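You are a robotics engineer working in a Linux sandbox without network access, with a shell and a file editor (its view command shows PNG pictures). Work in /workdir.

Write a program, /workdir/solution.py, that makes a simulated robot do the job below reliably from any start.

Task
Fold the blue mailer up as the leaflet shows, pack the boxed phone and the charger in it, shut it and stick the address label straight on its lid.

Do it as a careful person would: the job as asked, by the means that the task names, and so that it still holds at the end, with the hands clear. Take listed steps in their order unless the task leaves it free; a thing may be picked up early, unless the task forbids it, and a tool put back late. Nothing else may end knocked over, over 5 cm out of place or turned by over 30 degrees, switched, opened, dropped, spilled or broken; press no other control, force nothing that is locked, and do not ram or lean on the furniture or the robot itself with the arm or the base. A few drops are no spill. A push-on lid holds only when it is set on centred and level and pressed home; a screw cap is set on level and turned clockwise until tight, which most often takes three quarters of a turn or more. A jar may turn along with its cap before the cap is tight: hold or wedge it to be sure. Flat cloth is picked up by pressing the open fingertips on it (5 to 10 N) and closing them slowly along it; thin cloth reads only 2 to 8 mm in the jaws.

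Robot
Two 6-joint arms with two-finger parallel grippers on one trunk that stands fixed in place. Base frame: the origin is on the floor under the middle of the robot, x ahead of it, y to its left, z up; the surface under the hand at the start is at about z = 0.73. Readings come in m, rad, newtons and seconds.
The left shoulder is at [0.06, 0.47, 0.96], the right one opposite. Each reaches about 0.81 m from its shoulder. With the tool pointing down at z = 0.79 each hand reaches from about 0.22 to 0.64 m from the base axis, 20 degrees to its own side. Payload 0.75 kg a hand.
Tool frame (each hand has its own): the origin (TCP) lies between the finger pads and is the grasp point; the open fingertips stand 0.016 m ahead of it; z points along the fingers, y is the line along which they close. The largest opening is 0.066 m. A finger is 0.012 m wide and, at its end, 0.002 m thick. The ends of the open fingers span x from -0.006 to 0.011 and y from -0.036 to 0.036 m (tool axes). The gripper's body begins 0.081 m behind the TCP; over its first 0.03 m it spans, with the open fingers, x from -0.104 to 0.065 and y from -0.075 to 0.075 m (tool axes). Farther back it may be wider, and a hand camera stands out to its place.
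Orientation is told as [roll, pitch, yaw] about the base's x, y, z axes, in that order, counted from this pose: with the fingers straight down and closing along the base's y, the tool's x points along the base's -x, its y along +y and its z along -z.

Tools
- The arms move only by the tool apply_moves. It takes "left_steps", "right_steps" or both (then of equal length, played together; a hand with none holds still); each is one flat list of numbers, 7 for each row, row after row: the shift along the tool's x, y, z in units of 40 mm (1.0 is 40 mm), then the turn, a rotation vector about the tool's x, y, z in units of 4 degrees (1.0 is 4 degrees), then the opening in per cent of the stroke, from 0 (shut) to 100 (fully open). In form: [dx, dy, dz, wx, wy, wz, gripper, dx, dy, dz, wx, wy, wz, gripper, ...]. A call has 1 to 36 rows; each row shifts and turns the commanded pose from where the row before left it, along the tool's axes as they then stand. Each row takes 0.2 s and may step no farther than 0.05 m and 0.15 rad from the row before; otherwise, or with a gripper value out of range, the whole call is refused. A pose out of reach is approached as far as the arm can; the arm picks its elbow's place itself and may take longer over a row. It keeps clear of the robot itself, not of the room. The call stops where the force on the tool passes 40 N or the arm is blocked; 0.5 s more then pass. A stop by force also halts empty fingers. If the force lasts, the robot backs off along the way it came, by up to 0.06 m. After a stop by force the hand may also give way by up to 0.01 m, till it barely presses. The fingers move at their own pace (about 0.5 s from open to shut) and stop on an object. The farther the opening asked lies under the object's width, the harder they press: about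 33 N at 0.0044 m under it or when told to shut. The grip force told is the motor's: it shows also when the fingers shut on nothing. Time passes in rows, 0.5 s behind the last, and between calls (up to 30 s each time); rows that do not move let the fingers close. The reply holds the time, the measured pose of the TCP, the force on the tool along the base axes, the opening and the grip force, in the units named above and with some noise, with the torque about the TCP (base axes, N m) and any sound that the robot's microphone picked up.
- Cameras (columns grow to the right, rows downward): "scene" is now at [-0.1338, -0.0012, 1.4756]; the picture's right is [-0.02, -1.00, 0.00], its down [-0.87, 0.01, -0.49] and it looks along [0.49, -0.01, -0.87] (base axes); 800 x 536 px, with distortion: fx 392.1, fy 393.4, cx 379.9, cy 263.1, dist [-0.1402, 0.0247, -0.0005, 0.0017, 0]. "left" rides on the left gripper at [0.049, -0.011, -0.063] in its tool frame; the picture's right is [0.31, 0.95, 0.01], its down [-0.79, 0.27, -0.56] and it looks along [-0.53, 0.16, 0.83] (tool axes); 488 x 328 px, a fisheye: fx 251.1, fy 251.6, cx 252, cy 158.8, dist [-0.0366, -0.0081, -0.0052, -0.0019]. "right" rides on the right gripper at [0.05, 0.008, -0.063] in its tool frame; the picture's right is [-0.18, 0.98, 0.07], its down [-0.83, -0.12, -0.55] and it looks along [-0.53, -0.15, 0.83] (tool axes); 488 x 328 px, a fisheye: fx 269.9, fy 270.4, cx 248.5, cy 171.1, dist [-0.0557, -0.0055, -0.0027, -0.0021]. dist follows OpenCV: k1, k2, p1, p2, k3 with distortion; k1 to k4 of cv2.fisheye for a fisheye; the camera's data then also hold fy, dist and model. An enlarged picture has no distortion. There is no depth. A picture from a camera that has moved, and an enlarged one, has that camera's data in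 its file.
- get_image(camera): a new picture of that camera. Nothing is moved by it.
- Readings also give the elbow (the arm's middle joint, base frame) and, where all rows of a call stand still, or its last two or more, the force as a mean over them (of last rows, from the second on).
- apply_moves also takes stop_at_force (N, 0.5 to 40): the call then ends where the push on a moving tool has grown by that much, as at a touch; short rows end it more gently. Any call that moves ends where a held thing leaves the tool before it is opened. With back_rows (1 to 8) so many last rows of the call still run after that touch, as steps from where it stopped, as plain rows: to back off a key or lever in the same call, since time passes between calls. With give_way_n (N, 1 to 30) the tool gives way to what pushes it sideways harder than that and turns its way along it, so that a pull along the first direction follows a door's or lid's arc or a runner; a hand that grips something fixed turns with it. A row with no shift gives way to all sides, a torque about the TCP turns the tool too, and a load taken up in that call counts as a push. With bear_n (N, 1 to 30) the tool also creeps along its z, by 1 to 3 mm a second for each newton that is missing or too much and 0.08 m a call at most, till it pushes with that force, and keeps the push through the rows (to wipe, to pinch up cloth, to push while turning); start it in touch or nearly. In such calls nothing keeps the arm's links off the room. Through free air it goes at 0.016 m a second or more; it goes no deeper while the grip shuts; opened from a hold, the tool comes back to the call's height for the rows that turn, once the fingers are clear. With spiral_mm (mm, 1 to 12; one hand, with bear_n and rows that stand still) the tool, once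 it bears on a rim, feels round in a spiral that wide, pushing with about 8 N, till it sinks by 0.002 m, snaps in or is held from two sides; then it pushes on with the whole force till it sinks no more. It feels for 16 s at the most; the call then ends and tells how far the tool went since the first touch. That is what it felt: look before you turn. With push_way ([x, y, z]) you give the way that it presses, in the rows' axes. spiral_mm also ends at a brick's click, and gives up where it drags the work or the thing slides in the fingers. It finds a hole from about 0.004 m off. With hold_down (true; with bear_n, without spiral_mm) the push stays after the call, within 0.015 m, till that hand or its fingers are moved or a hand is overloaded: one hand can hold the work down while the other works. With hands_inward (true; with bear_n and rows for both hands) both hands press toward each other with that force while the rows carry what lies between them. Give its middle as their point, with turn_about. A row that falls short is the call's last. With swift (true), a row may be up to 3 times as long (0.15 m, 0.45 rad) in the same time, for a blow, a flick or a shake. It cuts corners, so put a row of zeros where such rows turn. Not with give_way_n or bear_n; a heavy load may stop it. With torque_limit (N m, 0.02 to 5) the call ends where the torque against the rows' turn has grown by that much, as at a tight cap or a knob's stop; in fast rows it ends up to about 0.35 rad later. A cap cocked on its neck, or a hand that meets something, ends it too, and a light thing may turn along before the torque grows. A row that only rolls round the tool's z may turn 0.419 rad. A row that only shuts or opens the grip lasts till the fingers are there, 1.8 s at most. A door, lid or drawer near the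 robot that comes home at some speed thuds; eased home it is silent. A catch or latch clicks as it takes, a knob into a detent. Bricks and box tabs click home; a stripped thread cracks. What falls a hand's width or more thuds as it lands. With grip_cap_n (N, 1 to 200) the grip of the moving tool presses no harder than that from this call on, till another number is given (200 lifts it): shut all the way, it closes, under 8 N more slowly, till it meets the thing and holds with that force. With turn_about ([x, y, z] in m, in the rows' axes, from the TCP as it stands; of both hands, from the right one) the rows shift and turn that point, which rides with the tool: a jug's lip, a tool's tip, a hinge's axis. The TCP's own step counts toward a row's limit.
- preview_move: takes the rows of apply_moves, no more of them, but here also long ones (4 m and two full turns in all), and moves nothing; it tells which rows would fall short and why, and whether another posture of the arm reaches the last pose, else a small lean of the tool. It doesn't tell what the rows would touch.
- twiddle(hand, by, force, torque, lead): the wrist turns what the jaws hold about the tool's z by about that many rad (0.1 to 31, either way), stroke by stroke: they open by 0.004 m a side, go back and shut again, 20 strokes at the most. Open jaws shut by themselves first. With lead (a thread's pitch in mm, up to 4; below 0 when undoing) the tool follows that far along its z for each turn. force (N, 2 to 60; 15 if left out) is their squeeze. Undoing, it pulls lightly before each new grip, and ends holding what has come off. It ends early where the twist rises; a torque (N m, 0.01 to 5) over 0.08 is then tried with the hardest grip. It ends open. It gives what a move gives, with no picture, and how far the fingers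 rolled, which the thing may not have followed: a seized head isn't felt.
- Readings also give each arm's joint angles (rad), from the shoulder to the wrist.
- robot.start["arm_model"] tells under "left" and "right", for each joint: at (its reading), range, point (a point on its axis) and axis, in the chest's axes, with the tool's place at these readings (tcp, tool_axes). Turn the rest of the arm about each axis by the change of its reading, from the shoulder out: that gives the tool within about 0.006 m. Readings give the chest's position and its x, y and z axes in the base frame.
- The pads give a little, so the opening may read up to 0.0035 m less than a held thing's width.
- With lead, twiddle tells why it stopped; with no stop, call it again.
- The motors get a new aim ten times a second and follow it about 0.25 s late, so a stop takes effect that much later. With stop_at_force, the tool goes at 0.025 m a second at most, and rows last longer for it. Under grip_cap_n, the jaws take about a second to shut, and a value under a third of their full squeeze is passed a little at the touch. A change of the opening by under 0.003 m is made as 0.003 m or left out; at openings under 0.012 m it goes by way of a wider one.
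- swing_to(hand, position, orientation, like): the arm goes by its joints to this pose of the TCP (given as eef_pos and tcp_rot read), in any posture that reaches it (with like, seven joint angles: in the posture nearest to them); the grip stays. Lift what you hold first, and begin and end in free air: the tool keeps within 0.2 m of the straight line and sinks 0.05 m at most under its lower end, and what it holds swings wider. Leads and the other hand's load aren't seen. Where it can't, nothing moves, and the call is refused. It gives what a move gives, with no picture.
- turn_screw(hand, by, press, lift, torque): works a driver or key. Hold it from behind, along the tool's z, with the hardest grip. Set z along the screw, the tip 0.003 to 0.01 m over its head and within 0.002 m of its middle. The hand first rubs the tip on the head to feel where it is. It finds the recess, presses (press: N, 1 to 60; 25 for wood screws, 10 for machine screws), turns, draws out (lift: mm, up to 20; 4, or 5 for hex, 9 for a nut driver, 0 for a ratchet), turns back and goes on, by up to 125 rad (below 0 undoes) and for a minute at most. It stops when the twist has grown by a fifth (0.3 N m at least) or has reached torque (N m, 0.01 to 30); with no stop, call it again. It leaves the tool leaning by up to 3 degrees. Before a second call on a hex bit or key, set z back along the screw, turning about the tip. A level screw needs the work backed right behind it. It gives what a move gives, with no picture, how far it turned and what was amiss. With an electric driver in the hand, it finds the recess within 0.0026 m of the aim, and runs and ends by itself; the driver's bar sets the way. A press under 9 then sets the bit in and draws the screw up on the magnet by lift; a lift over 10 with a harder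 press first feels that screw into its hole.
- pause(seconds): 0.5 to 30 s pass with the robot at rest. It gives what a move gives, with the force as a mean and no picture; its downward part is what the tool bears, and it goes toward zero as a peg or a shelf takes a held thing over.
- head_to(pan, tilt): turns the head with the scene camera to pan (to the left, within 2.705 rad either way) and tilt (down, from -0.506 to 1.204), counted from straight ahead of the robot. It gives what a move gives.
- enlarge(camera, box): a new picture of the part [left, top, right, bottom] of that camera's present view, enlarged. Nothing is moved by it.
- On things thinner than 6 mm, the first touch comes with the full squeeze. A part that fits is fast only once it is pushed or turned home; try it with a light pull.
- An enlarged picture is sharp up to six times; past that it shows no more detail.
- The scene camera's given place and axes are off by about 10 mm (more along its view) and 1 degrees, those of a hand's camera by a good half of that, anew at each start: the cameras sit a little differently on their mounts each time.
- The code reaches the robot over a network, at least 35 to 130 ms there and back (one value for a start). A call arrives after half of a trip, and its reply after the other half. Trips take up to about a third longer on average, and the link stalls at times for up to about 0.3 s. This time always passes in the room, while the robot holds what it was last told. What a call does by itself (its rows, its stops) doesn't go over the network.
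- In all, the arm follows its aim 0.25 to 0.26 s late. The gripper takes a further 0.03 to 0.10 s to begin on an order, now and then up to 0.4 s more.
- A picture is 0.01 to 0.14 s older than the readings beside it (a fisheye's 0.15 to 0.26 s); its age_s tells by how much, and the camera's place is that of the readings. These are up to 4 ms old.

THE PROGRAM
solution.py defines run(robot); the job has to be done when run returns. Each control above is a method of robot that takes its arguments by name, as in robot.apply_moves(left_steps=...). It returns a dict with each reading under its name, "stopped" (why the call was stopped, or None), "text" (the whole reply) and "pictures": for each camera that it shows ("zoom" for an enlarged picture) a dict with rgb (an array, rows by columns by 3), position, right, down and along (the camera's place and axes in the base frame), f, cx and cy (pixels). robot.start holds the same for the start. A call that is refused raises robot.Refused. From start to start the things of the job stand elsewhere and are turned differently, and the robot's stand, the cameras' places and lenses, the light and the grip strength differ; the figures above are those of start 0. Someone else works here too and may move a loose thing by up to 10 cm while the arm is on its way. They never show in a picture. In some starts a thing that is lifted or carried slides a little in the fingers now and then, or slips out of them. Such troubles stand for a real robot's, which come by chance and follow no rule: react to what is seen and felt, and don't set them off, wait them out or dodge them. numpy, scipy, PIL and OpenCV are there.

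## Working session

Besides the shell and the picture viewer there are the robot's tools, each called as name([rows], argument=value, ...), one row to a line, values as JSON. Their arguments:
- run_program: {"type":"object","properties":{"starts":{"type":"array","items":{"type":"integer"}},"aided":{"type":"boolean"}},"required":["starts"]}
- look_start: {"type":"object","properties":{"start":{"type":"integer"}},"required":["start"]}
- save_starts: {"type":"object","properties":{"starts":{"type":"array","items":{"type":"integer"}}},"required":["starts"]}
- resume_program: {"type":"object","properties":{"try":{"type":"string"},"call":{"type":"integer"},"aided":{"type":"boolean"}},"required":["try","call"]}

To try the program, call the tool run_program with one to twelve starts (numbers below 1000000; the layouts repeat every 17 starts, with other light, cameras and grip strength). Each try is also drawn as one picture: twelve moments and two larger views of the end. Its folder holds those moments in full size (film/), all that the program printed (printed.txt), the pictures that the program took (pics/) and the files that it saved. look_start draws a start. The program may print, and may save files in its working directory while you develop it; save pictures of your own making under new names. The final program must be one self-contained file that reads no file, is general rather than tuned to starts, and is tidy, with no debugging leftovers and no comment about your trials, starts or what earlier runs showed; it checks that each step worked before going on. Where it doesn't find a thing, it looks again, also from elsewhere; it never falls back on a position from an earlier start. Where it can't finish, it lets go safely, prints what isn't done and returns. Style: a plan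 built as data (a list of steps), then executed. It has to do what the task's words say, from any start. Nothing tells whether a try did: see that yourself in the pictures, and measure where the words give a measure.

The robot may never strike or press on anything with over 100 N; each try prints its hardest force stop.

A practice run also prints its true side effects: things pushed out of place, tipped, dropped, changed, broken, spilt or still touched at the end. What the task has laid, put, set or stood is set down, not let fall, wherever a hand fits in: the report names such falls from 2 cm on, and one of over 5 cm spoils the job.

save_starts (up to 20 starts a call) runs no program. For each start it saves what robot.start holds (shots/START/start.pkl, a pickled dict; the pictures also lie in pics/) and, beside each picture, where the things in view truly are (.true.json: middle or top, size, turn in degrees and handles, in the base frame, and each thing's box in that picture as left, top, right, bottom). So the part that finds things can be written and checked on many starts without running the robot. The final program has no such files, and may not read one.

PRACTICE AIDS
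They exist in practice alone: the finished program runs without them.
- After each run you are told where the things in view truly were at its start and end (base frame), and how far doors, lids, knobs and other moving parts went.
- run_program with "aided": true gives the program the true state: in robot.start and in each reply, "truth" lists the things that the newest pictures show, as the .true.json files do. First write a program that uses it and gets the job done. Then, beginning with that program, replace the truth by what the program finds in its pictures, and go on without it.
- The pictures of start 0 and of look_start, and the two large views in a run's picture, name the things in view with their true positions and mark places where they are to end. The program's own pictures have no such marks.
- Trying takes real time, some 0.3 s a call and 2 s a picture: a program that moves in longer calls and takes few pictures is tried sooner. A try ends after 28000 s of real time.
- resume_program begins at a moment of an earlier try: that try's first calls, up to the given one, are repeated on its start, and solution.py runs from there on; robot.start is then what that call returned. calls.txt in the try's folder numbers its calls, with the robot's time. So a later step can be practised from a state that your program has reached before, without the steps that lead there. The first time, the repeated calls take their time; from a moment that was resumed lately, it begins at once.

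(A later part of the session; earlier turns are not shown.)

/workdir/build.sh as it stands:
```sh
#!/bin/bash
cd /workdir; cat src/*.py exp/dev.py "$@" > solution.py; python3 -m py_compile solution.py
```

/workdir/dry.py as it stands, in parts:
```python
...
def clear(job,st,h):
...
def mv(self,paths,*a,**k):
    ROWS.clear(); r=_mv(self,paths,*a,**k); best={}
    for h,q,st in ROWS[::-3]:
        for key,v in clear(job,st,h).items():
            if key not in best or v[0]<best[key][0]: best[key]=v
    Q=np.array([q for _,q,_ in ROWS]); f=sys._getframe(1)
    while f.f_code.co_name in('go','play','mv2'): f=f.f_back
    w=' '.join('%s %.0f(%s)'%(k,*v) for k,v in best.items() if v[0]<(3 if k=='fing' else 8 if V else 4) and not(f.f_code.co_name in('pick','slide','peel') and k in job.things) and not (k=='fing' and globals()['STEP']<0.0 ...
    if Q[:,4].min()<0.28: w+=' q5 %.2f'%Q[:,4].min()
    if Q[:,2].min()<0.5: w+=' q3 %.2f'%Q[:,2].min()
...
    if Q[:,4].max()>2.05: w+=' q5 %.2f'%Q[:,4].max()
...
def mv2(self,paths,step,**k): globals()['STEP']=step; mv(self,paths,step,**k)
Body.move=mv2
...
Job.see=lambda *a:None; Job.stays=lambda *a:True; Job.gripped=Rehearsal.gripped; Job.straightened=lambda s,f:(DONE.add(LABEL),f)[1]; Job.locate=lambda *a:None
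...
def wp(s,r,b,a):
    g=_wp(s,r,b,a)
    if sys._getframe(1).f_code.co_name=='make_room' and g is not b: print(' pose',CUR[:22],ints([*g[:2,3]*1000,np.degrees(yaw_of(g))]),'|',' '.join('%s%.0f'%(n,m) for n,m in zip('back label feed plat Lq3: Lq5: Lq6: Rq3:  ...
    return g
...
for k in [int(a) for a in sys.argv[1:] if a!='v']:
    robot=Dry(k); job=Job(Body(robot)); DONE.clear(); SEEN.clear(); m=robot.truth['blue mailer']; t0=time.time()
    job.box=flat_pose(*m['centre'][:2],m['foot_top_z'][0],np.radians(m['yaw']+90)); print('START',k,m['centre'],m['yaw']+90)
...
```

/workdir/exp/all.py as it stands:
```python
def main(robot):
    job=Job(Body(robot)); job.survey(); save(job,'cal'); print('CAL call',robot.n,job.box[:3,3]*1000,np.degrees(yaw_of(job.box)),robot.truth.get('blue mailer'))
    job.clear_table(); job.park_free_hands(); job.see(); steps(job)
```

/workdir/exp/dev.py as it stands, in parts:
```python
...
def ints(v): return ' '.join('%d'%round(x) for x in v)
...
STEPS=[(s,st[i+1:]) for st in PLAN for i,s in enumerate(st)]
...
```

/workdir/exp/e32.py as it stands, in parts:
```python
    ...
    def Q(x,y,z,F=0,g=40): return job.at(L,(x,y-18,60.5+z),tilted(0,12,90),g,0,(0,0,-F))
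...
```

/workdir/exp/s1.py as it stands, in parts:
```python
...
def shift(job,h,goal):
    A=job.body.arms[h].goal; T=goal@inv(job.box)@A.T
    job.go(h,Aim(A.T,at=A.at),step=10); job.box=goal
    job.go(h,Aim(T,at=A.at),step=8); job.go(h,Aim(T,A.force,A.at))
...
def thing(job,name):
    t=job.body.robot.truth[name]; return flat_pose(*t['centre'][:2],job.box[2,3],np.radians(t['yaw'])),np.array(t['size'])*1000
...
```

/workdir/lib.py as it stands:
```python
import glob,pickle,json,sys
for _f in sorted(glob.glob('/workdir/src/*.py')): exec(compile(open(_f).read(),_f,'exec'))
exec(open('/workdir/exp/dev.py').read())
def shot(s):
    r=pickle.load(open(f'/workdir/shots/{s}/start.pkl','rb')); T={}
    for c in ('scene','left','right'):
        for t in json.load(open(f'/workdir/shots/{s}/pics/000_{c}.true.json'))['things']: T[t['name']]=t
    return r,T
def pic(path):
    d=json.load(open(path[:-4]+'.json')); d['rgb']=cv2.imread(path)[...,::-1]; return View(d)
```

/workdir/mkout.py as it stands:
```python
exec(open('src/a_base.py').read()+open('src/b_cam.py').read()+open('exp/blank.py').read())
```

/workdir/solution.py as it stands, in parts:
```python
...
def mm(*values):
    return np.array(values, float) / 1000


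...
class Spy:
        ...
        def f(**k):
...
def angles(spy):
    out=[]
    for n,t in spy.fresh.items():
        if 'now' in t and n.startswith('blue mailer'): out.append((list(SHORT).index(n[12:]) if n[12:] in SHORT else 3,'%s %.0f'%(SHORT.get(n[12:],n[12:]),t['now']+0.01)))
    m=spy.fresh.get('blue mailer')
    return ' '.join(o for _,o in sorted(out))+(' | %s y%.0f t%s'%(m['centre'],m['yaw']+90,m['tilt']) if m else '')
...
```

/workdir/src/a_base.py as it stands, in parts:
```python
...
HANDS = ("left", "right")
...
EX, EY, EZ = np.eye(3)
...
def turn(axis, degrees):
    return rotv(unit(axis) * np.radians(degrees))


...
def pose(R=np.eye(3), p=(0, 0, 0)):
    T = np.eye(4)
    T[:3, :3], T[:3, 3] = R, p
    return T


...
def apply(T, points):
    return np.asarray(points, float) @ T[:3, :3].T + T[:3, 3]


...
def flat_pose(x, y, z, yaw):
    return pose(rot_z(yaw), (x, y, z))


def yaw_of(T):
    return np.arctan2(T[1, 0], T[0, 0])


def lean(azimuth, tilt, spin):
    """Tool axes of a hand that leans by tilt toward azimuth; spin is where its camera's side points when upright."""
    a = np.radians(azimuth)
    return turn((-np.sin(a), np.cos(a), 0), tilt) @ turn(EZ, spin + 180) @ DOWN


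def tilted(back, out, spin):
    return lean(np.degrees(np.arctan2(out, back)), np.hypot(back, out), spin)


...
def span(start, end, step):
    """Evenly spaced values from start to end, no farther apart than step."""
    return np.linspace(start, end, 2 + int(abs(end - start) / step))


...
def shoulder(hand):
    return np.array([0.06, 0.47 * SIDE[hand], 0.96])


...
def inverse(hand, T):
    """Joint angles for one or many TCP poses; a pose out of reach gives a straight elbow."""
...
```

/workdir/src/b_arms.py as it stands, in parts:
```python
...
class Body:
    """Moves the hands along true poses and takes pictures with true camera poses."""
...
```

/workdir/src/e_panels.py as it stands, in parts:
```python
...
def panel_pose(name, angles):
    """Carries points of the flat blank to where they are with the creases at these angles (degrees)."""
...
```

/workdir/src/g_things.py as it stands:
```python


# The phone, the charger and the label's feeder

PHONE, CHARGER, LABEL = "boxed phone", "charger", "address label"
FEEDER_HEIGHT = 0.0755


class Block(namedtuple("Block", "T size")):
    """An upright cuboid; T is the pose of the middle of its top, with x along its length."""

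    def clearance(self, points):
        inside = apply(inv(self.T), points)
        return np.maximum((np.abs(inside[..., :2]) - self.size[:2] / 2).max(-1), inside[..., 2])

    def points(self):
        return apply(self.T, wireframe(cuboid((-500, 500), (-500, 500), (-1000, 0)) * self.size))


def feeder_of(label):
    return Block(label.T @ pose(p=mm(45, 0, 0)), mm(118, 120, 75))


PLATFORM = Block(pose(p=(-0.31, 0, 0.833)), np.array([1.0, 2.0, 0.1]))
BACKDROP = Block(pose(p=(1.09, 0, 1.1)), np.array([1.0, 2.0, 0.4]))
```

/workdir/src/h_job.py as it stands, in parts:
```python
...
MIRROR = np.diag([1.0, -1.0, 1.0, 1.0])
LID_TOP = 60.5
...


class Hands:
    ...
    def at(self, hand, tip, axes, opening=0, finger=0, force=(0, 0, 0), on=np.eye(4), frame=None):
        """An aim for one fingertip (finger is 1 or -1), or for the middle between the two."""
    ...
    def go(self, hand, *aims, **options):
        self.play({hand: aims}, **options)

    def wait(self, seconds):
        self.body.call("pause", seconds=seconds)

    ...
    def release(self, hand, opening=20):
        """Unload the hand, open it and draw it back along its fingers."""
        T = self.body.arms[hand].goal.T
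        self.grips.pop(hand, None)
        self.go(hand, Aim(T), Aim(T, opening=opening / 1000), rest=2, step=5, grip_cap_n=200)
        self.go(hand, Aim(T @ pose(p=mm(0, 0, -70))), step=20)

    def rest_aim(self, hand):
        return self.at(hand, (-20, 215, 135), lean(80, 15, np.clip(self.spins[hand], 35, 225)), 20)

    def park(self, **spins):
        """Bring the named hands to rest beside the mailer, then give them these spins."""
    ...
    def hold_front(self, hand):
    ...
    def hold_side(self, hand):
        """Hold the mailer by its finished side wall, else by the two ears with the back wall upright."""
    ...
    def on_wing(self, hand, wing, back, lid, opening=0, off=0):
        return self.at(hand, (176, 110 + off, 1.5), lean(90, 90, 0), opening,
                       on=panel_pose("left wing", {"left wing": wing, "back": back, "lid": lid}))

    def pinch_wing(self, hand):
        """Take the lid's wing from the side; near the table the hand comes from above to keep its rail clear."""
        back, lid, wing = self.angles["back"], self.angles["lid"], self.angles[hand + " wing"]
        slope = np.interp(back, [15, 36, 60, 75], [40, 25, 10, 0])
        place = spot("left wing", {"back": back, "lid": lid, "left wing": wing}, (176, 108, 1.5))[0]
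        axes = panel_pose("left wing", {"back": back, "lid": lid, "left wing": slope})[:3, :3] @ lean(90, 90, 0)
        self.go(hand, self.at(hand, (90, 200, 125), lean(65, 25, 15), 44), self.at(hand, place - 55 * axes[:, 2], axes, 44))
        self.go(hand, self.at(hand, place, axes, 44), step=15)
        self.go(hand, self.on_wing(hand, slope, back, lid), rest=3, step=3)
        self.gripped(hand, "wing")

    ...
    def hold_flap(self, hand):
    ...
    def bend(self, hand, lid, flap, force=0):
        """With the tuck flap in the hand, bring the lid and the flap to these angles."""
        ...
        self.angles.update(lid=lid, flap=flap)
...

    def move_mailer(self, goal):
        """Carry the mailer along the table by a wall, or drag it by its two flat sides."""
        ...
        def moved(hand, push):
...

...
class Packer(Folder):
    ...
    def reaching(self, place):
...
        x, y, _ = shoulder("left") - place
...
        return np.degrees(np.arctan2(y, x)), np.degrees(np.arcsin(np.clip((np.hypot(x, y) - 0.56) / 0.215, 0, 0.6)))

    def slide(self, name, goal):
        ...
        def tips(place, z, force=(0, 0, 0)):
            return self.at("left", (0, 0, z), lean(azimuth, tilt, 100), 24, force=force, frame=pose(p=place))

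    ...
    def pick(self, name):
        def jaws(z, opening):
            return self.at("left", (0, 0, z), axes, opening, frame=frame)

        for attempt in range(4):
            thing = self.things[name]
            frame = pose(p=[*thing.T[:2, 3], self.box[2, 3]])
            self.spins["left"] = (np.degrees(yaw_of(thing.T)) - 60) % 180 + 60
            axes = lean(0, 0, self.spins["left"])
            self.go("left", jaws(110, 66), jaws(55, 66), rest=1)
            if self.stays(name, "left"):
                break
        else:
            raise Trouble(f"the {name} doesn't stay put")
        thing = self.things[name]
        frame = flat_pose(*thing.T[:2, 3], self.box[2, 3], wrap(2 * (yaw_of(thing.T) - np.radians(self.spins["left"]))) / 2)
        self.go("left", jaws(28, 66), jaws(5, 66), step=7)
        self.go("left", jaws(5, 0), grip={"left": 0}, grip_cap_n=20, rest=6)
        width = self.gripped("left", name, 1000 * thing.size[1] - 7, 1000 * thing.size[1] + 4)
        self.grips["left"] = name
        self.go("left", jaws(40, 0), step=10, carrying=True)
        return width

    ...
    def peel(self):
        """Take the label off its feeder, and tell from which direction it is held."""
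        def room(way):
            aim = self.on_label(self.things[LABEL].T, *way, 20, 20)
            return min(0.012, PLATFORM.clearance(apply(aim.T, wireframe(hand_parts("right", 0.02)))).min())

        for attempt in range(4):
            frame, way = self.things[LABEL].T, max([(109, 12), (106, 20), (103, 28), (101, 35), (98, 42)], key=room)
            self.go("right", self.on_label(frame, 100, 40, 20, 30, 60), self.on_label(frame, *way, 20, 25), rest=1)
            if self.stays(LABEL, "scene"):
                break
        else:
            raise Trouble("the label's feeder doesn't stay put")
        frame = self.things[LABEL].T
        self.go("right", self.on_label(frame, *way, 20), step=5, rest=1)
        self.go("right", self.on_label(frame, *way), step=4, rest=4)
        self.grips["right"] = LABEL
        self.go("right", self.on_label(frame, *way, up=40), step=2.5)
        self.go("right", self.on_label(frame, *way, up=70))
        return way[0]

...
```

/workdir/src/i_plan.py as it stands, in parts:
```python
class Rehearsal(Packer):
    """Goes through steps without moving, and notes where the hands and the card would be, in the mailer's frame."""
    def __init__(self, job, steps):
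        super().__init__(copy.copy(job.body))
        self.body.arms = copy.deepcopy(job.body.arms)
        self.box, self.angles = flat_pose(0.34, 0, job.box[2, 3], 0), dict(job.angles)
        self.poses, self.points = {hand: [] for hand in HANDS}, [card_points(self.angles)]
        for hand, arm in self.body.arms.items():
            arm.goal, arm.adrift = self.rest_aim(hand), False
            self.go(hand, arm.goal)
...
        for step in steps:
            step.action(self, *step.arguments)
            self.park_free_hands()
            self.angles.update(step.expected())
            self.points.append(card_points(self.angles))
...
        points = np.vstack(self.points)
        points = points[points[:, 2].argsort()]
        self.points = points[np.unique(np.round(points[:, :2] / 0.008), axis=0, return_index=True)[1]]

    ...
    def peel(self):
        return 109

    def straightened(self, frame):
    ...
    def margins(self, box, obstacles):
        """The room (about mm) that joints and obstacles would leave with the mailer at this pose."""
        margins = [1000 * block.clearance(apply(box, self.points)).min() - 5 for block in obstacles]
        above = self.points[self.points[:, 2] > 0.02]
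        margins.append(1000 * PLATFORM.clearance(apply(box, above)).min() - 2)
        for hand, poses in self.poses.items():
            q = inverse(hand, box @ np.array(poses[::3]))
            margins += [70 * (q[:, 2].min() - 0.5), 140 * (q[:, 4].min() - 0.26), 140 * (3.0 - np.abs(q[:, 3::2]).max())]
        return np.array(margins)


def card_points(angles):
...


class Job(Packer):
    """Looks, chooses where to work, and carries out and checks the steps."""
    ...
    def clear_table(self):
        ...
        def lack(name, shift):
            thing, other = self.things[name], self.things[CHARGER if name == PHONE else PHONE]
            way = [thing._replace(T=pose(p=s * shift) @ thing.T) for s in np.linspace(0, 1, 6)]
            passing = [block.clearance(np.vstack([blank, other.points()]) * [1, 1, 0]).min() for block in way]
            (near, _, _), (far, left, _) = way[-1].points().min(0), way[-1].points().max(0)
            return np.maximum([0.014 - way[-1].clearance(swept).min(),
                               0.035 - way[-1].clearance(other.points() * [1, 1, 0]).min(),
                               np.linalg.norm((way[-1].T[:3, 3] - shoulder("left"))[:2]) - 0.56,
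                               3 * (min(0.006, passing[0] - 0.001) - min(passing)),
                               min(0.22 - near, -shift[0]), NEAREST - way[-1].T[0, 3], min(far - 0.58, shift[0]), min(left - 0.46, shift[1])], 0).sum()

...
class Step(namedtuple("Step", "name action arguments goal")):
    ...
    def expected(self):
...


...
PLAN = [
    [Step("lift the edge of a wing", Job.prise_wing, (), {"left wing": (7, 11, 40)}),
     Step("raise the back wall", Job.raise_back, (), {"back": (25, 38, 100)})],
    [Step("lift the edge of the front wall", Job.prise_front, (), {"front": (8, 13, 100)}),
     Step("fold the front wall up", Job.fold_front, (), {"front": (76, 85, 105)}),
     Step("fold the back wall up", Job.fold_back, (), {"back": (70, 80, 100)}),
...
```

```bash
cd /workdir; python3 - <<'E'
import re
def sub(f,a,b,n=1):
    s=open(f).read(); assert s.count(a)>=1,(f,a); open(f,'w').write(s.replace(a,b) if n==0 else s.replace(a,b,n))
h='src/h_job.py'; p='src/i_plan.py'
sub(h,"lean(80, 15, self.spins[hand]), 20)","lean(80, 15, np.clip(self.spins[hand], 35, 225)), 20)")
sub(h,"self.at(hand, (90, 200, 125), lean(65, 25, 0), 44)","self.at(hand, (90, 200, 125), lean(65, 25, 15), 44)")
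sub(h,"[(115, 12), (108, 20), (104, 28), (100, 35), (94, 40)]","[(109, 12), (106, 20), (103, 28), (101, 35), (98, 42)]")
sub(p,"        return 115\n","        return 109\n")
sub(h,'''        """The lean toward the left shoulder that the left hand needs to reach this place on the table."""
        x, y, _ = shoulder("left") - place
''','''        """The left hand's lean at a place on the table: away from the robot close by, toward the shoulder far off."""
        x, y, _ = shoulder("left") - place
        if place[0] < NEAREST:
            return 0, 12
''')
sub(h,"lean(azimuth, tilt, azimuth), 24","lean(azimuth, tilt, 100), 24")
sub(h,"(np.degrees(yaw_of(thing.T)) - 30) % 180 + 30","(np.degrees(yaw_of(thing.T)) - 60) % 180 + 60")
sub(h,"LID_TOP = 60.5\n","LID_TOP = 60.5\nNEAREST = 0.285\n")
sub(p,"min(0.22 - near, -shift[0]),","min(0.22 - near, -shift[0]), NEAREST - way[-1].T[0, 3],")
sub(p,'''            self.points.append(card_points(self.angles))
        points = np.vstack''','''            self.points.append(card_points(self.angles))
        if self.angles["flap"] < 45:
            self.move_mailer(self.box @ pose(p=mm(0, 1, 0)))
        points = np.vstack''')
sub(p,"140 * (3.0 - np.abs(q[:, 5]).max())]","140 * (3.0 - np.abs(q[:, 3::2]).max())]")
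sub(p,'''            self.go(hand, arm.goal)
        for step''','''            self.go(hand, arm.goal)
        self.move_mailer(self.box @ pose(p=mm(0, 1, 0)))
        for step''')
# condensed dry output
d='dry.py'
sub(d,"    if w: print('  %s<%s:%d %s'%(f.f_code.co_name,f.f_back.f_code.co_name,f.f_lineno,'+'.join(h[0] for h in paths)),w)",
"    key=(f.f_code.co_name,re.sub(r'[-0-9.]+(?=[( ]|$)','',w))\n    if w and (V or key not in SEEN): SEEN.add(key); print('  %s<%s:%d %s'%(f.f_code.co_name,f.f_back.f_code.co_name,f.f_lineno,'+'.join(h[0] for h in paths)),w)")
sub(d,"DONE=set()","DONE=set(); SEEN=set(); import warnings; warnings.simplefilter('ignore')")
sub(d,"DONE.clear();","DONE.clear(); SEEN.clear();")
sub(d,"(3 if k=='fing' else 8)","(3 if k=='fing' else 8 if V else 4)")
sub(d,"if Q[:,4].min()<0.3:","if Q[:,4].min()<0.28:")
sub(d,"if Q[:,2].min()<0.58:","if Q[:,2].min()<0.5:")
sub(d,"if abs(Q[:,5]).max()>2.9: w+=' q6 %.2f'%abs(Q[:,5]).max()","if abs(Q[:,3::2]).max()>2.95: w+=' q46 %.2f'%abs(Q[:,3::2]).max()")
sub(d,"'|',ints(np.minimum(99,r.margins(g,[BACKDROP,s.things[LABEL],feeder_of(s.things[LABEL])]))))","'|',' '.join('%s%.0f'%(n,m) for n,m in zip('back label feed plat Lq3: Lq5: Lq6: Rq3: Rq5: Rq6:'.split(),r.margins(g,[BACKDROP,s.things[LABEL],feeder_of(s.things[LABEL])])) if m<14))")
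E
(python3 dry.py 0 1 2 3 4 5 6 7 > /tmp/d1.txt 2>&1 &) ; python3 dry.py 8 9 10 11 12 13 14 15 16 > /tmp/d2.txt 2>&1; cat /tmp/d1.txt /tmp/d2.txt
```

```text
START 0 [0.317, -0.063, 0.732] 3.0
 slide boxed phone 469 300 -> 518 349
 slide charger 259 244 -> 291 355
 pose lift the edge of a win 300 -36 1 | 
 pose lift the edge of the f 360 24 0 | back6 plat7
 pose fold the back wall up 346 24 -1 | 
 pose crease the left side w 379 -21 4 | 
 pose crease the right side  375 51 0 | 
 pose bend the lid back 381 51 26 | 
 pose fold the tuck flap 350 61 0 | back12
 t 1000 cpu 40
START 1 [0.324, -0.037, 0.734] -4.0
 slide boxed phone 395 352 -> 491 384
 slide charger 270 309 -> 286 375
 pose lift the edge of a win 300 -36 3 | 
 pose lift the edge of the f 360 25 0 | back6 plat7
 pose fold the back wall up 344 6 0 | 
 pose crease the left side w 375 -20 4 | 
 pose crease the right side  371 16 0 | 
 pose bend the lid back 385 15 27 | 
 pose fold the tuck flap 350 84 0 | back12
 t 1005 cpu 42
START 2 [0.351, -0.075, 0.733] -15.0
 slide boxed phone 492 336 -> 492 387
 slide charger 286 322 -> 286 343
 pose lift the edge of a win 296 -44 4 | 
 pose lift the edge of the f 360 11 0 | back6 plat7
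 pose fold the back wall up 346 11 0 | 
 pose crease the left side w 375 -21 4 | 
 pose crease the right side  371 16 0 | 
 pose bend the lid back 385 19 27 | 
 pose fold the tuck flap 350 61 0 | back12
 t 1001 cpu 43
START 3 [0.335, 0.025, 0.737] -10.0
 slide charger 388 339 -> 322 355
 pose lift the edge of a win 296 24 4 | 
 pose lift the edge of the f 360 51 0 | back6 plat7
 pose fold the back wall up 346 51 0 | 
 pose crease the left side w 415 -11 13 | 
 pose crease the right side  374 95 0 | 
 pose bend the lid back 385 95 27 | 
 pose fold the tuck flap 350 61 0 | back12
  peel<lay_label:551 r plat 2(rrail)
 t 985 cpu 42
START 4 [0.355, -0.042, 0.727] 2.0
 slide charger 443 217 -> 508 266
 slide boxed phone 532 398 -> 376 398
 pose lift the edge of a win 296 -6 8 | 
 pose lift the edge of the f 360 11 0 | back6 plat7
 pose fold the back wall up 346 1 0 | plat13
 pose crease the left side w 375 -31 4 | 
 pose crease the right side  371 16 0 | 
 pose bend the lid back 389 25 27 | 
 pose fold the tuck flap 350 70 0 | back12
 t 1006 cpu 43
START 5 [0.294, 0.073, 0.732] -33.0
 slide boxed phone 418 439 -> 499 423
 slide charger 267 320 -> 346 399
 pose lift the edge of a win 294 71 8 | 
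  move_mailer<make_room:179 l+r plat -13(rcam)
  move_mailer<make_room:181 l+r plat -5(rrail)
 pose lift the edge of the f 354 120 -2 | back11 feed11 plat2 Lq5:3 Lq6:10
  fold_front<carry_out:267 l plat 4(lrail)
 pose fold the left back ear 374 120 -7 | label12 Lq5:8
 pose fold the left front ea 390 115 14 | 
 pose crease the left side w 345 30 -3 | label12 plat-4 Rq3:12
 pose crease the left side w 345 30 -1 | label7 plat-1 Lq5:13
 pose roll and lock the left 359 81 4 | Lq5:10 Lq6:10
  release<park:54 r plat 0(rd405)
 pose roll and lock the left 420 94 9 | 
 pose crease the right side  359 105 -4 | 
 pose bend the lid back 385 105 27 | 
 pose fold the tuck flap 350 120 1 | back7 feed6 plat13 Rq5:11
 t 1116 cpu 45
START 6 [0.334, -0.061, 0.733] 8.0
 slide charger 332 326 -> 332 347
 slide boxed phone 450 225 -> 497 351
 pose lift the edge of a win 296 -44 4 | 
 pose lift the edge of the f 360 -5 0 | back6 plat7
 pose fold the back wall up 346 1 0 | 
 pose crease the left side w 375 -21 4 | 
 pose crease the right side  371 16 0 | 
 pose bend the lid back 385 19 27 | 
 pose fold the tuck flap 350 49 0 | back12
 t 998 cpu 43
START 7 [0.326, -0.028, 0.729] -4.0
 slide boxed phone 386 406 -> 350 406
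 slide charger 543 123 -> 526 174
 pose lift the edge of a win 296 -16 7 | 
 pose lift the edge of the f 360 59 -1 | back5 plat8
 pose fold the back wall up 346 55 0 | Lq5:11
 pose crease the left side w 419 1 13 | 
 pose crease the right side  389 55 0 | 
 pose bend the lid back 389 55 27 | 
 pose fold the tuck flap 350 86 0 | back12
 t 1004 cpu 43
START 8 [0.338, 0.002, 0.728] 7.0
 pose lift the edge of a win 296 5 8 | 
 pose lift the edge of the f 360 1 0 | back6 plat7
 pose fold the back wall up 346 -1 0 | 
 pose crease the left side w 375 -30 4 | 
 pose crease the right side  371 16 0 | 
 pose bend the lid back 389 21 27 | 
 pose fold the tuck flap 350 86 0 | back12
 t 971 cpu 39
START 9 [0.308, 0.054, 0.722] 1.0
 slide charger 467 295 -> 483 361
 slide boxed phone 594 256 -> 594 397
 pose lift the edge of the f 356 26 -1 | back9 plat4
 pose crease the left side w 375 -10 3 | 
 pose crease the right side  375 16 0 | 
 pose bend the lid back 389 29 27 | 
 pose fold the tuck flap 346 -26 0 | plat10
 t 971 cpu 39
START 10 [0.269, 0.019, 0.732] -7.0
 slide charger 249 375 -> 298 424
 slide boxed phone 466 292 -> 514 372
 pose lift the edge of a win 294 64 8 | 
 pose lift the edge of the f 360 120 0 | back6 feed4 plat7 Lq5:4 Lq6:12
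  swing_back<fold_back:249 l boxed phone 4(ld405)
 pose fold the left back ear 389 120 6 | feed13 Lq5:10
 pose crease the left side w 419 51 20 | back9 feed3 Lq5:7 Rq3:2
  crease_side<carry_out:339 r  q3 0.44
 pose roll and lock the left 435 80 11 | 
  pinch_wing<hold_side:131 l boxed phone 3(ld405)
  hold_side<roll_side:114 l boxed phone 4(ld405)
  release<hold_side:53 l boxed phone 4(ld405)
 pose crease the right side  355 111 -3 | 
 pose bend the lid back 381 111 26 | 
 pose fold the tuck flap 350 120 1 | back7 feed10 plat13 Rq5:12
 t 1069 cpu 44
START 11 [0.313, 0.065, 0.732] -12.0
 slide charger 281 327 -> 297 408
 pose lift the edge of a win 294 65 8 | 
 pose lift the edge of the f 360 105 0 | back6 plat7 Lq5:8
 pose fold the left back ear 424 80 4 | 
 pose crease the left side w 375 36 7 | feed9 Lq5:10 Rq3:12
 pose roll and lock the left 406 61 6 | 
 pose crease the right side  351 115 -1 | 
 pose bend the lid back 385 115 27 | 
 pose fold the tuck flap 354 91 0 | back8 feed11
 t 1055 cpu 44
START 12 [0.347, -0.018, 0.736] -3.0
 slide boxed phone 420 395 -> 501 395
 slide charger 282 345 -> 299 396
 pose lift the edge of a win 296 -20 4 | 
 pose lift the edge of the f 360 51 -1 | back5 plat8
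 pose fold the back wall up 344 31 -2 | 
 pose crease the left side w 375 -11 4 | 
 pose crease the right side  365 31 0 | 
 pose bend the lid back 385 30 27 | 
 pose fold the tuck flap 350 100 0 | back12 Rq5:13
 t 1004 cpu 43
START 13 [0.332, -0.087, 0.721] -6.0
 slide charger 268 262 -> 301 312
 slide boxed phone 537 73 -> 537 259
 pose lift the edge of a win 300 -36 5 | 
 pose lift the edge of the f 360 -5 0 | back6 plat7
 pose fold the back wall up 346 -1 0 | plat10
 pose fold the left back ear 381 -1 0 | 
 pose crease the left side w 381 -41 6 | 
 pose crease the right side  375 16 0 | 
 pose bend the lid back 389 29 27 | 
 pose fold the tuck flap 350 15 0 | back12
 t 1018 cpu 44
START 14 [0.358, 0.063, 0.735] -36.0
 slide boxed phone 635 186 -> 571 266
 pose lift the edge of a win 300 54 3 | 
 pose lift the edge of the f 360 21 0 | back6 plat7
 pose fold the back wall up 344 -1 0 | 
 pose crease the left side w 375 -21 4 | 
 pose crease the right side  371 16 0 | 
 pose bend the lid back 385 15 27 | 
 pose fold the tuck flap 350 14 0 | back12
 t 991 cpu 42
START 15 [0.374, -0.041, 0.73] 12.0
 slide charger 252 354 -> 303 354
 slide boxed phone 520 188 -> 520 344
 pose lift the edge of a win 296 -16 7 | 
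 pose lift the edge of the f 360 -1 0 | back6 plat7
 pose fold the back wall up 346 -1 0 | 
 pose crease the left side w 375 -25 4 | 
 pose crease the right side  371 16 0 | 
 pose bend the lid back 381 21 26 | 
 pose fold the tuck flap 350 36 0 | back12
 t 1001 cpu 43
START 16 [0.358, -0.077, 0.733] 11.0
 slide charger 345 270 -> 361 351
 slide boxed phone 452 228 -> 483 414
 pose lift the edge of a win 300 -40 3 | 
 pose lift the edge of the f 360 -14 0 | back6 plat7
 pose fold the back wall up 346 -1 0 | 
 pose crease the left side w 375 -25 4 | 
 pose crease the right side  371 16 0 | 
 pose bend the lid back 385 21 27 | 
 pose fold the tuck flap 350 70 0 | back12
 t 1004 cpu 43
```

```bash
cd /workdir; cat > sub.py <<'E'
def sub(f,a,b,n=1):
    f={'a':'src/a_base.py','b':'src/b_arms.py','c':'src/c_cam.py','d':'src/d_blank.py','e':'src/e_panels.py','f':'src/f_track.py','g':'src/g_things.py','h':'src/h_job.py','i':'src/i_plan.py'}.get(f,f)
    s=open('/workdir/'+f).read(); assert s.count(a)>=1,(f,a); assert n==0 or s.count(a)==1,('many',a); open('/workdir/'+f,'w').write(s.replace(a,b))
E
python3 - <<'E'
from sub import sub
sub('h','''    def on_wing(self, hand, wing, back, lid, opening=0, off=0):
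        return self.at(hand, (176, 110 + off, 1.5), lean(90, 90, 0), opening,
''','''    def on_wing(self, hand, wing, back, lid, rise=0):
        return self.at(hand, (176, 110, 1.5), turn(EZ, -rise) @ lean(90, 90, 0),
''')
sub('h',"def pinch_wing(self, hand):","def pinch_wing(self, hand, rise=0):")
sub('h','''        axes = panel_pose("left wing", {"back": back, "lid": lid, "left wing": slope})[:3, :3] @ lean(90, 90, 0)
''','''        axes = panel_pose("left wing", {"back": back, "lid": lid, "left wing": slope})[:3, :3]
        axes = axes @ turn(EZ, -rise) @ lean(90, 90, 0)
''')
sub('h',"self.on_wing(hand, slope, back, lid), rest=3","self.on_wing(hand, slope, back, lid, rise), rest=3")
sub('h',"            self.pinch_wing(other)\n","            self.pinch_wing(other, 35)\n")
sub('h',"self.on_wing(other, 0, back, 2) for","self.on_wing(other, 0, back, 2, 35) for")
sub('h','''        if self.angles["front"] > 70:
            self.park(right=self.spins["right"])
            (self.hold_side if self.angles["left inner"] > 170 else self.hold_front)("left")
            self.go("left", *moved("left", 0), step=8)
            self.box = goal
            if self.angles["left inner"] < 170 or self.angles["right inner"] > 170:
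                self.release("left", 24)
''','''        if self.angles["right inner"] > 170:
            self.park(left=self.spins["left"])
            self.hold_side("right")
            self.go("right", *moved("right", 0), step=8)
            self.box = goal
        elif self.angles["front"] > 70:
            self.park(right=self.spins["right"])
            self.hold_front("left")
            self.go("left", *moved("left", 0), step=8)
            self.box = goal
            self.release("left", 24)
''')
sub('i',"(174, 180, 186)})] for hand in HANDS],","(174, 180, 186)})] for hand in HANDS[::-1]],")
sub('g',"pose(p=(1.09, 0, 1.1))","pose(p=(1.1, 0, 1.1))")
sub('i',"room[0] > min(10, room[1] - 3)","room[0] > min(7, room[1] - 3)")
E
cat > /tmp/a.py <<'E'
exec(open('/workdir/lib.py').read())
class B: start={}
job=Job(Body(B)); job.box=flat_pose(.38,.02,.73,0)
for s,_ in STEPS[:13]: job.angles.update(s.expected())
job.angles.update(back=90,front=90); job.angles['left wing']=0
r=Rehearsal(job,PLAN[4])
for h in HANDS:
    P=np.array(r.poses[h]); q=inverse(h,job.box@P)
    for j,f in ((2,np.argmin),(4,np.argmin),(3,lambda x:np.argmax(abs(x))),(5,lambda x:np.argmax(abs(x)))):
        i=f(q[:,j]); print(h,j,i,len(P),np.round(q[i],2).tolist(),P[i][:3,3]*1000,P[i][:3,2].round(2).tolist())
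W=apply(job.box,r.points); print(r.points[W[:,0].argmax()]*1000)
E
python3 /tmp/a.py
```

```text
left 2 54 194 [0.33, 1.21, 0.95, 1.64, 1.38, 2.21] [175.9  73.1 105.7] [-0.13, -0.99, -0.05]
left 4 113 194 [0.68, 0.44, 1.92, -0.0, 0.77, -0.89] [-15. 203.  61.] [0.0, 0.0, -1.0]
left 3 33 194 [0.45, 0.59, 1.84, 1.83, 1.17, 0.7] [ 51.5  73.1 192.7] [0.0, -0.99, -0.14]
left 5 54 194 [0.33, 1.21, 0.95, 1.64, 1.38, 2.21] [175.9  73.1 105.7] [-0.13, -0.99, -0.05]
right 2 45 125 [0.99, 0.72, 1.51, -0.25, 0.8, -1.98] [-13.6 -89.   35.2] [0.22, 0.0, -0.98]
right 4 31 125 [0.99, 0.72, 1.52, -0.26, 0.8, -1.98] [-13.6 -90.   35.2] [0.22, 0.0, -0.98]
right 3 18 125 [0.62, 0.24, 1.91, 0.3, 0.9, -2.09] [ -20.9 -218.   150.8] [-0.04, 0.25, -0.97]
right 5 74 125 [0.62, 0.24, 1.91, 0.3, 0.9, -2.09] [ -20.9 -218.   150.8] [-0.04, 0.25, -0.97]
[262.5 148.5 105.3]
```

```bash
cd /workdir; python3 - <<'E'
from sub import sub
sub('h','''        self.hold_flap("left")
        self.bend("left", -70, 0)
        self.wait(4)
        self.bend("left", -35, 0)
        self.park(left=90, right=0)
''','''        self.park(left=0)
        self.pinch_wing("left")
        way = span(self.angles["lid"], -70, 15)[1:]
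        self.angles["lid"] = -35
        self.go("left", *[self.on_wing("left", -lid / 4.5, 90, lid) for lid in way], step=12)
        self.wait(4)
        self.go("left", *[self.on_wing("left", -lid / 4.5, 90, lid) for lid in (-52, -35)], step=12)
        self.release("left", 40)
''')
sub('h','np.interp(back, [15, 36, 60, 75], [40, 25, 10, 0])','np.interp(back + lid, [15, 36, 60, 75], [40, 25, 10, 0])')
E
(python3 dry.py 0 3 5 7 > /tmp/d1.txt 2>&1 &) ; python3 dry.py 9 10 11 13 14 > /tmp/d2.txt 2>&1; cat /tmp/d1.txt /tmp/d2.txt
```

```text
START 0 [0.317, -0.063, 0.732] 3.0
 slide boxed phone 469 300 -> 520 317
 slide charger 259 244 -> 291 355
 pose lift the edge of a win 304 -24 6 | 
 pose lift the edge of the f 365 26 0 | back11 plat12
 pose crease the right side  379 41 -7 | 
 pose crease the left side w 371 -16 0 | 
 pose fold the tuck flap 354 61 0 | 
 t 969 cpu 39
START 3 [0.335, 0.025, 0.737] -10.0
 slide charger 388 339 -> 338 372
 pose lift the edge of a win 304 24 6 | 
 pose lift the edge of the f 365 51 0 | back11 plat12
 pose crease the right side  365 90 -4 | 
 pose crease the left side w 365 -16 0 | 
 pose fold the tuck flap 354 51 0 | 
  peel<lay_label:559 r plat 2(rrail)
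 t 952 cpu 39
START 5 [0.294, 0.073, 0.732] -33.0
 slide boxed phone 418 439 -> 514 439
 slide charger 267 320 -> 299 416
 pose lift the edge of a win 304 65 6 | 
  move_mailer<make_room:184 l+r plat -13(rcam)
  move_mailer<make_room:186 l+r plat -5(rrail)
 pose lift the edge of the f 359 120 -3 | back11 feed10 plat8 Lq5:4 Lq6:9
  pinch_wing<fold_back:132 l  q46 2.95
 pose fold the left front ea 400 109 14 | 
 pose crease the right side  361 115 -1 | feed10 plat13
 pose crease the left side w 360 -16 -1 | 
 pose fold the tuck flap 356 116 1 | back11 feed6 Rq5:13
 t 991 cpu 39
START 7 [0.326, -0.028, 0.729] -4.0
 slide boxed phone 386 406 -> 365 406
 slide charger 543 123 -> 526 174
 pose lift the edge of a win 304 -19 6 | 
 pose lift the edge of the f 365 59 -1 | back10 plat13
 pose crease the left side w 369 -16 0 | 
 pose fold the tuck flap 354 84 0 | 
 t 958 cpu 38
START 9 [0.308, 0.054, 0.722] 1.0
 slide charger 467 295 -> 500 360
 slide boxed phone 594 256 -> 573 256
 slide charger 500 360 -> 500 396
 slide boxed phone 573 256 -> 573 292
 pose lift the edge of the f 365 59 -1 | back10 plat13 Lq5:14
 pose crease the right side  379 49 -7 | 
 pose crease the left side w 375 -16 0 | 
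 pose fold the tuck flap 350 -26 0 | 
 t 978 cpu 38
START 10 [0.269, 0.019, 0.732] -7.0
 slide charger 249 375 -> 298 424
 slide boxed phone 466 292 -> 514 387
 pose lift the edge of a win 304 66 6 | 
 pose lift the edge of the f 365 116 0 | back11 feed1 plat12 Lq5:6 Lq6:13
  swing_back<fold_back:254 l boxed phone 3(ld405)
  release<fold_back:54 l boxed phone 3(ld405)
 pose fold the left back ear 396 119 6 | feed14 Lq5:11 Rq3:11
 pose crease the right side  361 109 -4 | feed10
 pose crease the left side w 365 -10 0 | 
 pose fold the tuck flap 356 120 0 | feed10 Rq5:10
 t 989 cpu 41
START 11 [0.313, 0.065, 0.732] -12.0
 slide charger 281 327 -> 297 393
 slide boxed phone 544 259 -> 544 370
 pose lift the edge of a win 304 65 6 | 
 pose lift the edge of the f 369 105 0 | back7 Lq5:10
 pose crease the right side  365 94 -3 | feed10
 pose crease the left side w 365 -16 0 | 
 pose fold the tuck flap 356 91 0 | feed11
 t 975 cpu 38
START 13 [0.332, -0.087, 0.721] -6.0
 slide charger 268 262 -> 302 296
 slide boxed phone 537 73 -> 537 289
 pose lift the edge of a win 304 -9 6 | 
 pose lift the edge of the f 365 -1 0 | back11 plat12
 pose crease the right side  379 45 -7 | 
 pose crease the left side w 375 -16 0 | 
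 pose fold the tuck flap 354 -16 0 | 
 t 970 cpu 39
START 14 [0.358, 0.063, 0.735] -36.0
 slide boxed phone 635 186 -> 571 266
 pose lift the edge of a win 304 61 6 | 
 pose lift the edge of the f 365 26 0 | back11 plat12
 pose crease the right side  379 26 -7 | 
 pose crease the left side w 371 -16 0 | 
 pose fold the tuck flap 354 10 0 | 
 t 954 cpu 38
```

```bash
cd /workdir; python3 - <<'E'
from sub import sub
sub('h','''            return self.at(hand, (20, 125, z), lean(90, 5, 90), force=(0, 0, -force))
''','''            x, back = (40, 12) if self.angles["back"] < 15 else (20, 0)
            return self.at(hand, (x, 123, z), tilted(back, 6, 90), force=(0, 0, -force))
''')
E
python3 dry.py 5 v | grep -v "^ pose\|^ slide" | cut -c1-150 | awk '!s[$0]++' | head -120; ./build.sh exp/truth.py exp/all.py
```

```text
START 5 [0.294, 0.073, 0.732] -33.0
lift the edge of a wing 39
  move_mailer<make_room:186 l+r plat 8(rrail)
  move_mailer<make_room:189 l+r fing -1(rf1/right outer)
  prise<prise_wing:215 l fing -1(lf1/left wing)
raise the back wall 78
  let_go<raise_back:47 r body 5(rrail/lid)
lift the edge of the front wall 132
  move_mailer<make_room:187 l+r body 5(lrail/left wing)
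  prise<prise_front:215 l fing -1(lf1/front)
fold the front wall up 172
  let_go<fold_front:47 r fing 1(rf1/back)
fold the back wall up 212
  hold_down<fold_back:81 r body 4(rroot2/front)
  pinch_wing<fold_back:132 l  q46 2.95
  let_go<fold_back:47 r body 4(rrail/lid)
fold the left back ear in 290
  fold_ear<fold_back_ear:305 l fing -0(lf2/left wing) body -1(lroot2/left wing)
  fold_ear<fold_back_ear:306 l hands -0(lcam/cam) body 0(lroot2/left wing)
fold the left front ear in 332
fold the right back ear in 379
  fold_back_ear<carry_out:319 l fing -2(lf1/left front ear) body 0(lroot1/left front ear)
  fold_back_ear<carry_out:320 l body -3(lroot1/left front ear)
  fold_back_ear<carry_out:322 l body -3(lroot1/left front ear)
  fold_ear<fold_back_ear:305 r fing -0(rf1/right wing) body -1(rroot1/right wing)
  fold_ear<fold_back_ear:306 r hands -0(rcam/cam) body 0(rroot1/right wing)
  fold_back_ear<carry_out:324 l body -3(lroot1/left front ear)
fold the right front ear in 415
  hold_front<fold_front_ear:88 l fing -0(lf2/left front ear)
crease the right side wall 446
  hold_front<move_mailer:88 l fing -0(lf2/left front ear)
  hold_side<crease_side:111 l body 2(lroot1/front)
  hold_side<crease_side:112 l body -0(lroot1/front)
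  hold_side<crease_side:116 l fing -2(lf2/left front ear) body -2(lroot2/left front ear)
  crease_side<carry_out:345 l body -2(lroot2/left front ear)
  crease_side<carry_out:346 l body 6(lroot1/left front ear)
  let_go<crease_side:47 r fing -1(rf1/right outer)
  crease_side<carry_out:348 l body -2(lroot2/left front ear)
roll and lock the right side wall 525
  roll_side<carry_out:376 r body 4(rcam/right wing)
  roll_side<carry_out:377 r body 3(rroot2/front)
  roll_side<carry_out:379 r body 2(rroot1/right top)
  roll_side<carry_out:383 r body 3(rroot1/right top)
  roll_side<carry_out:383 r body 3(rroot2/front)
  release<roll_side:53 r body 6(rroot1/right top)
crease the left side wall 559
  release<park:53 l body -2(lroot2/left front ear)
  hold_side<move_mailer:105 r body 7(rcam/right wing)
  hold_side<move_mailer:106 r fing -5(rf1/right outer) body 7(rcam/right wing)
  move_mailer<make_room:175 r body 7(rcam/right wing)
  crease_side<carry_out:345 r body 7(rcam/flap)
  crease_side<carry_out:346 r body 7(rcam/lid)
  let_go<crease_side:47 l fing -1(lf1/left outer)
  crease_side<carry_out:348 r body 7(rcam/right wing)
roll and lock the left side wall 600
  roll_side<carry_out:376 l body 4(lcam/left wing)
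  roll_side<carry_out:377 l body 3(lroot1/front)
  roll_side<carry_out:379 l body 2(lroot2/left top)
  roll_side<carry_out:383 l body 3(lroot1/left top)
  roll_side<carry_out:383 l body 3(lroot1/front)
  release<roll_side:53 l body 6(lroot1/left top)
bend the lid back 634
pack the boxed phone 673
  pack<carry_out:540 l body 4(lrail/lid)
  pack<carry_out:542 l fing -1(lf2/front) body 2(lroot1/lid)
  pack<carry_out:544 l body 6(lroot1/lid)
pack the charger 711
fold the tuck flap 738
  hold_side<move_mailer:106 r fing -5(rf1/right outer)
  hold_flap<fold_flap:149 l fing -2(lf2/flap)
  bend<fold_flap:158 l body -6(lroot1/left wing)
  bend<fold_flap:158 l body -4(lroot1/left wing)
fold the right wing 788
  release<fold_wing:53 r body 7(rmotor/flap)
  release<fold_wing:54 r body 8(rmotor/flap)
  fold_wing<carry_out:420 r body 5(rroot2/right wing)
fold the left wing 818
  hold_flap<fold_wing:147 r fing 2(rf2/right wing)
  hold_flap<fold_wing:149 r fing -2(rf2/flap)
  fold_wing<carry_out:420 l body 5(lroot1/left wing)
shut the lid 849
  hold_flap<shut_lid:147 l fing 2(lf1/left wing)
  hold_flap<shut_lid:149 l fing -2(lf1/flap)
stick the address label on 919
  lay_label<carry_out:585 r body 4(rroot2/right top)
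  lay_label<carry_out:588 r fing 0(rf2/right top) body 1(rroot2/right outer)
  lay_label<carry_out:590 r body 4(rroot2/right outer)
 t 991 cpu 44
```

```bash
cd /workdir; python3 - <<'E'
from sub import sub
sub('i','''       for hand in HANDS for wall, action in (("back", Job.fold_back_ear), ("front", Job.fold_front_ear))]],''','''       for wall, action in (("back", Job.fold_back_ear), ("front", Job.fold_front_ear)) for hand in HANDS]],''')
E
./build.sh exp/truth.py exp/all.py
```

```text
(no output)
```

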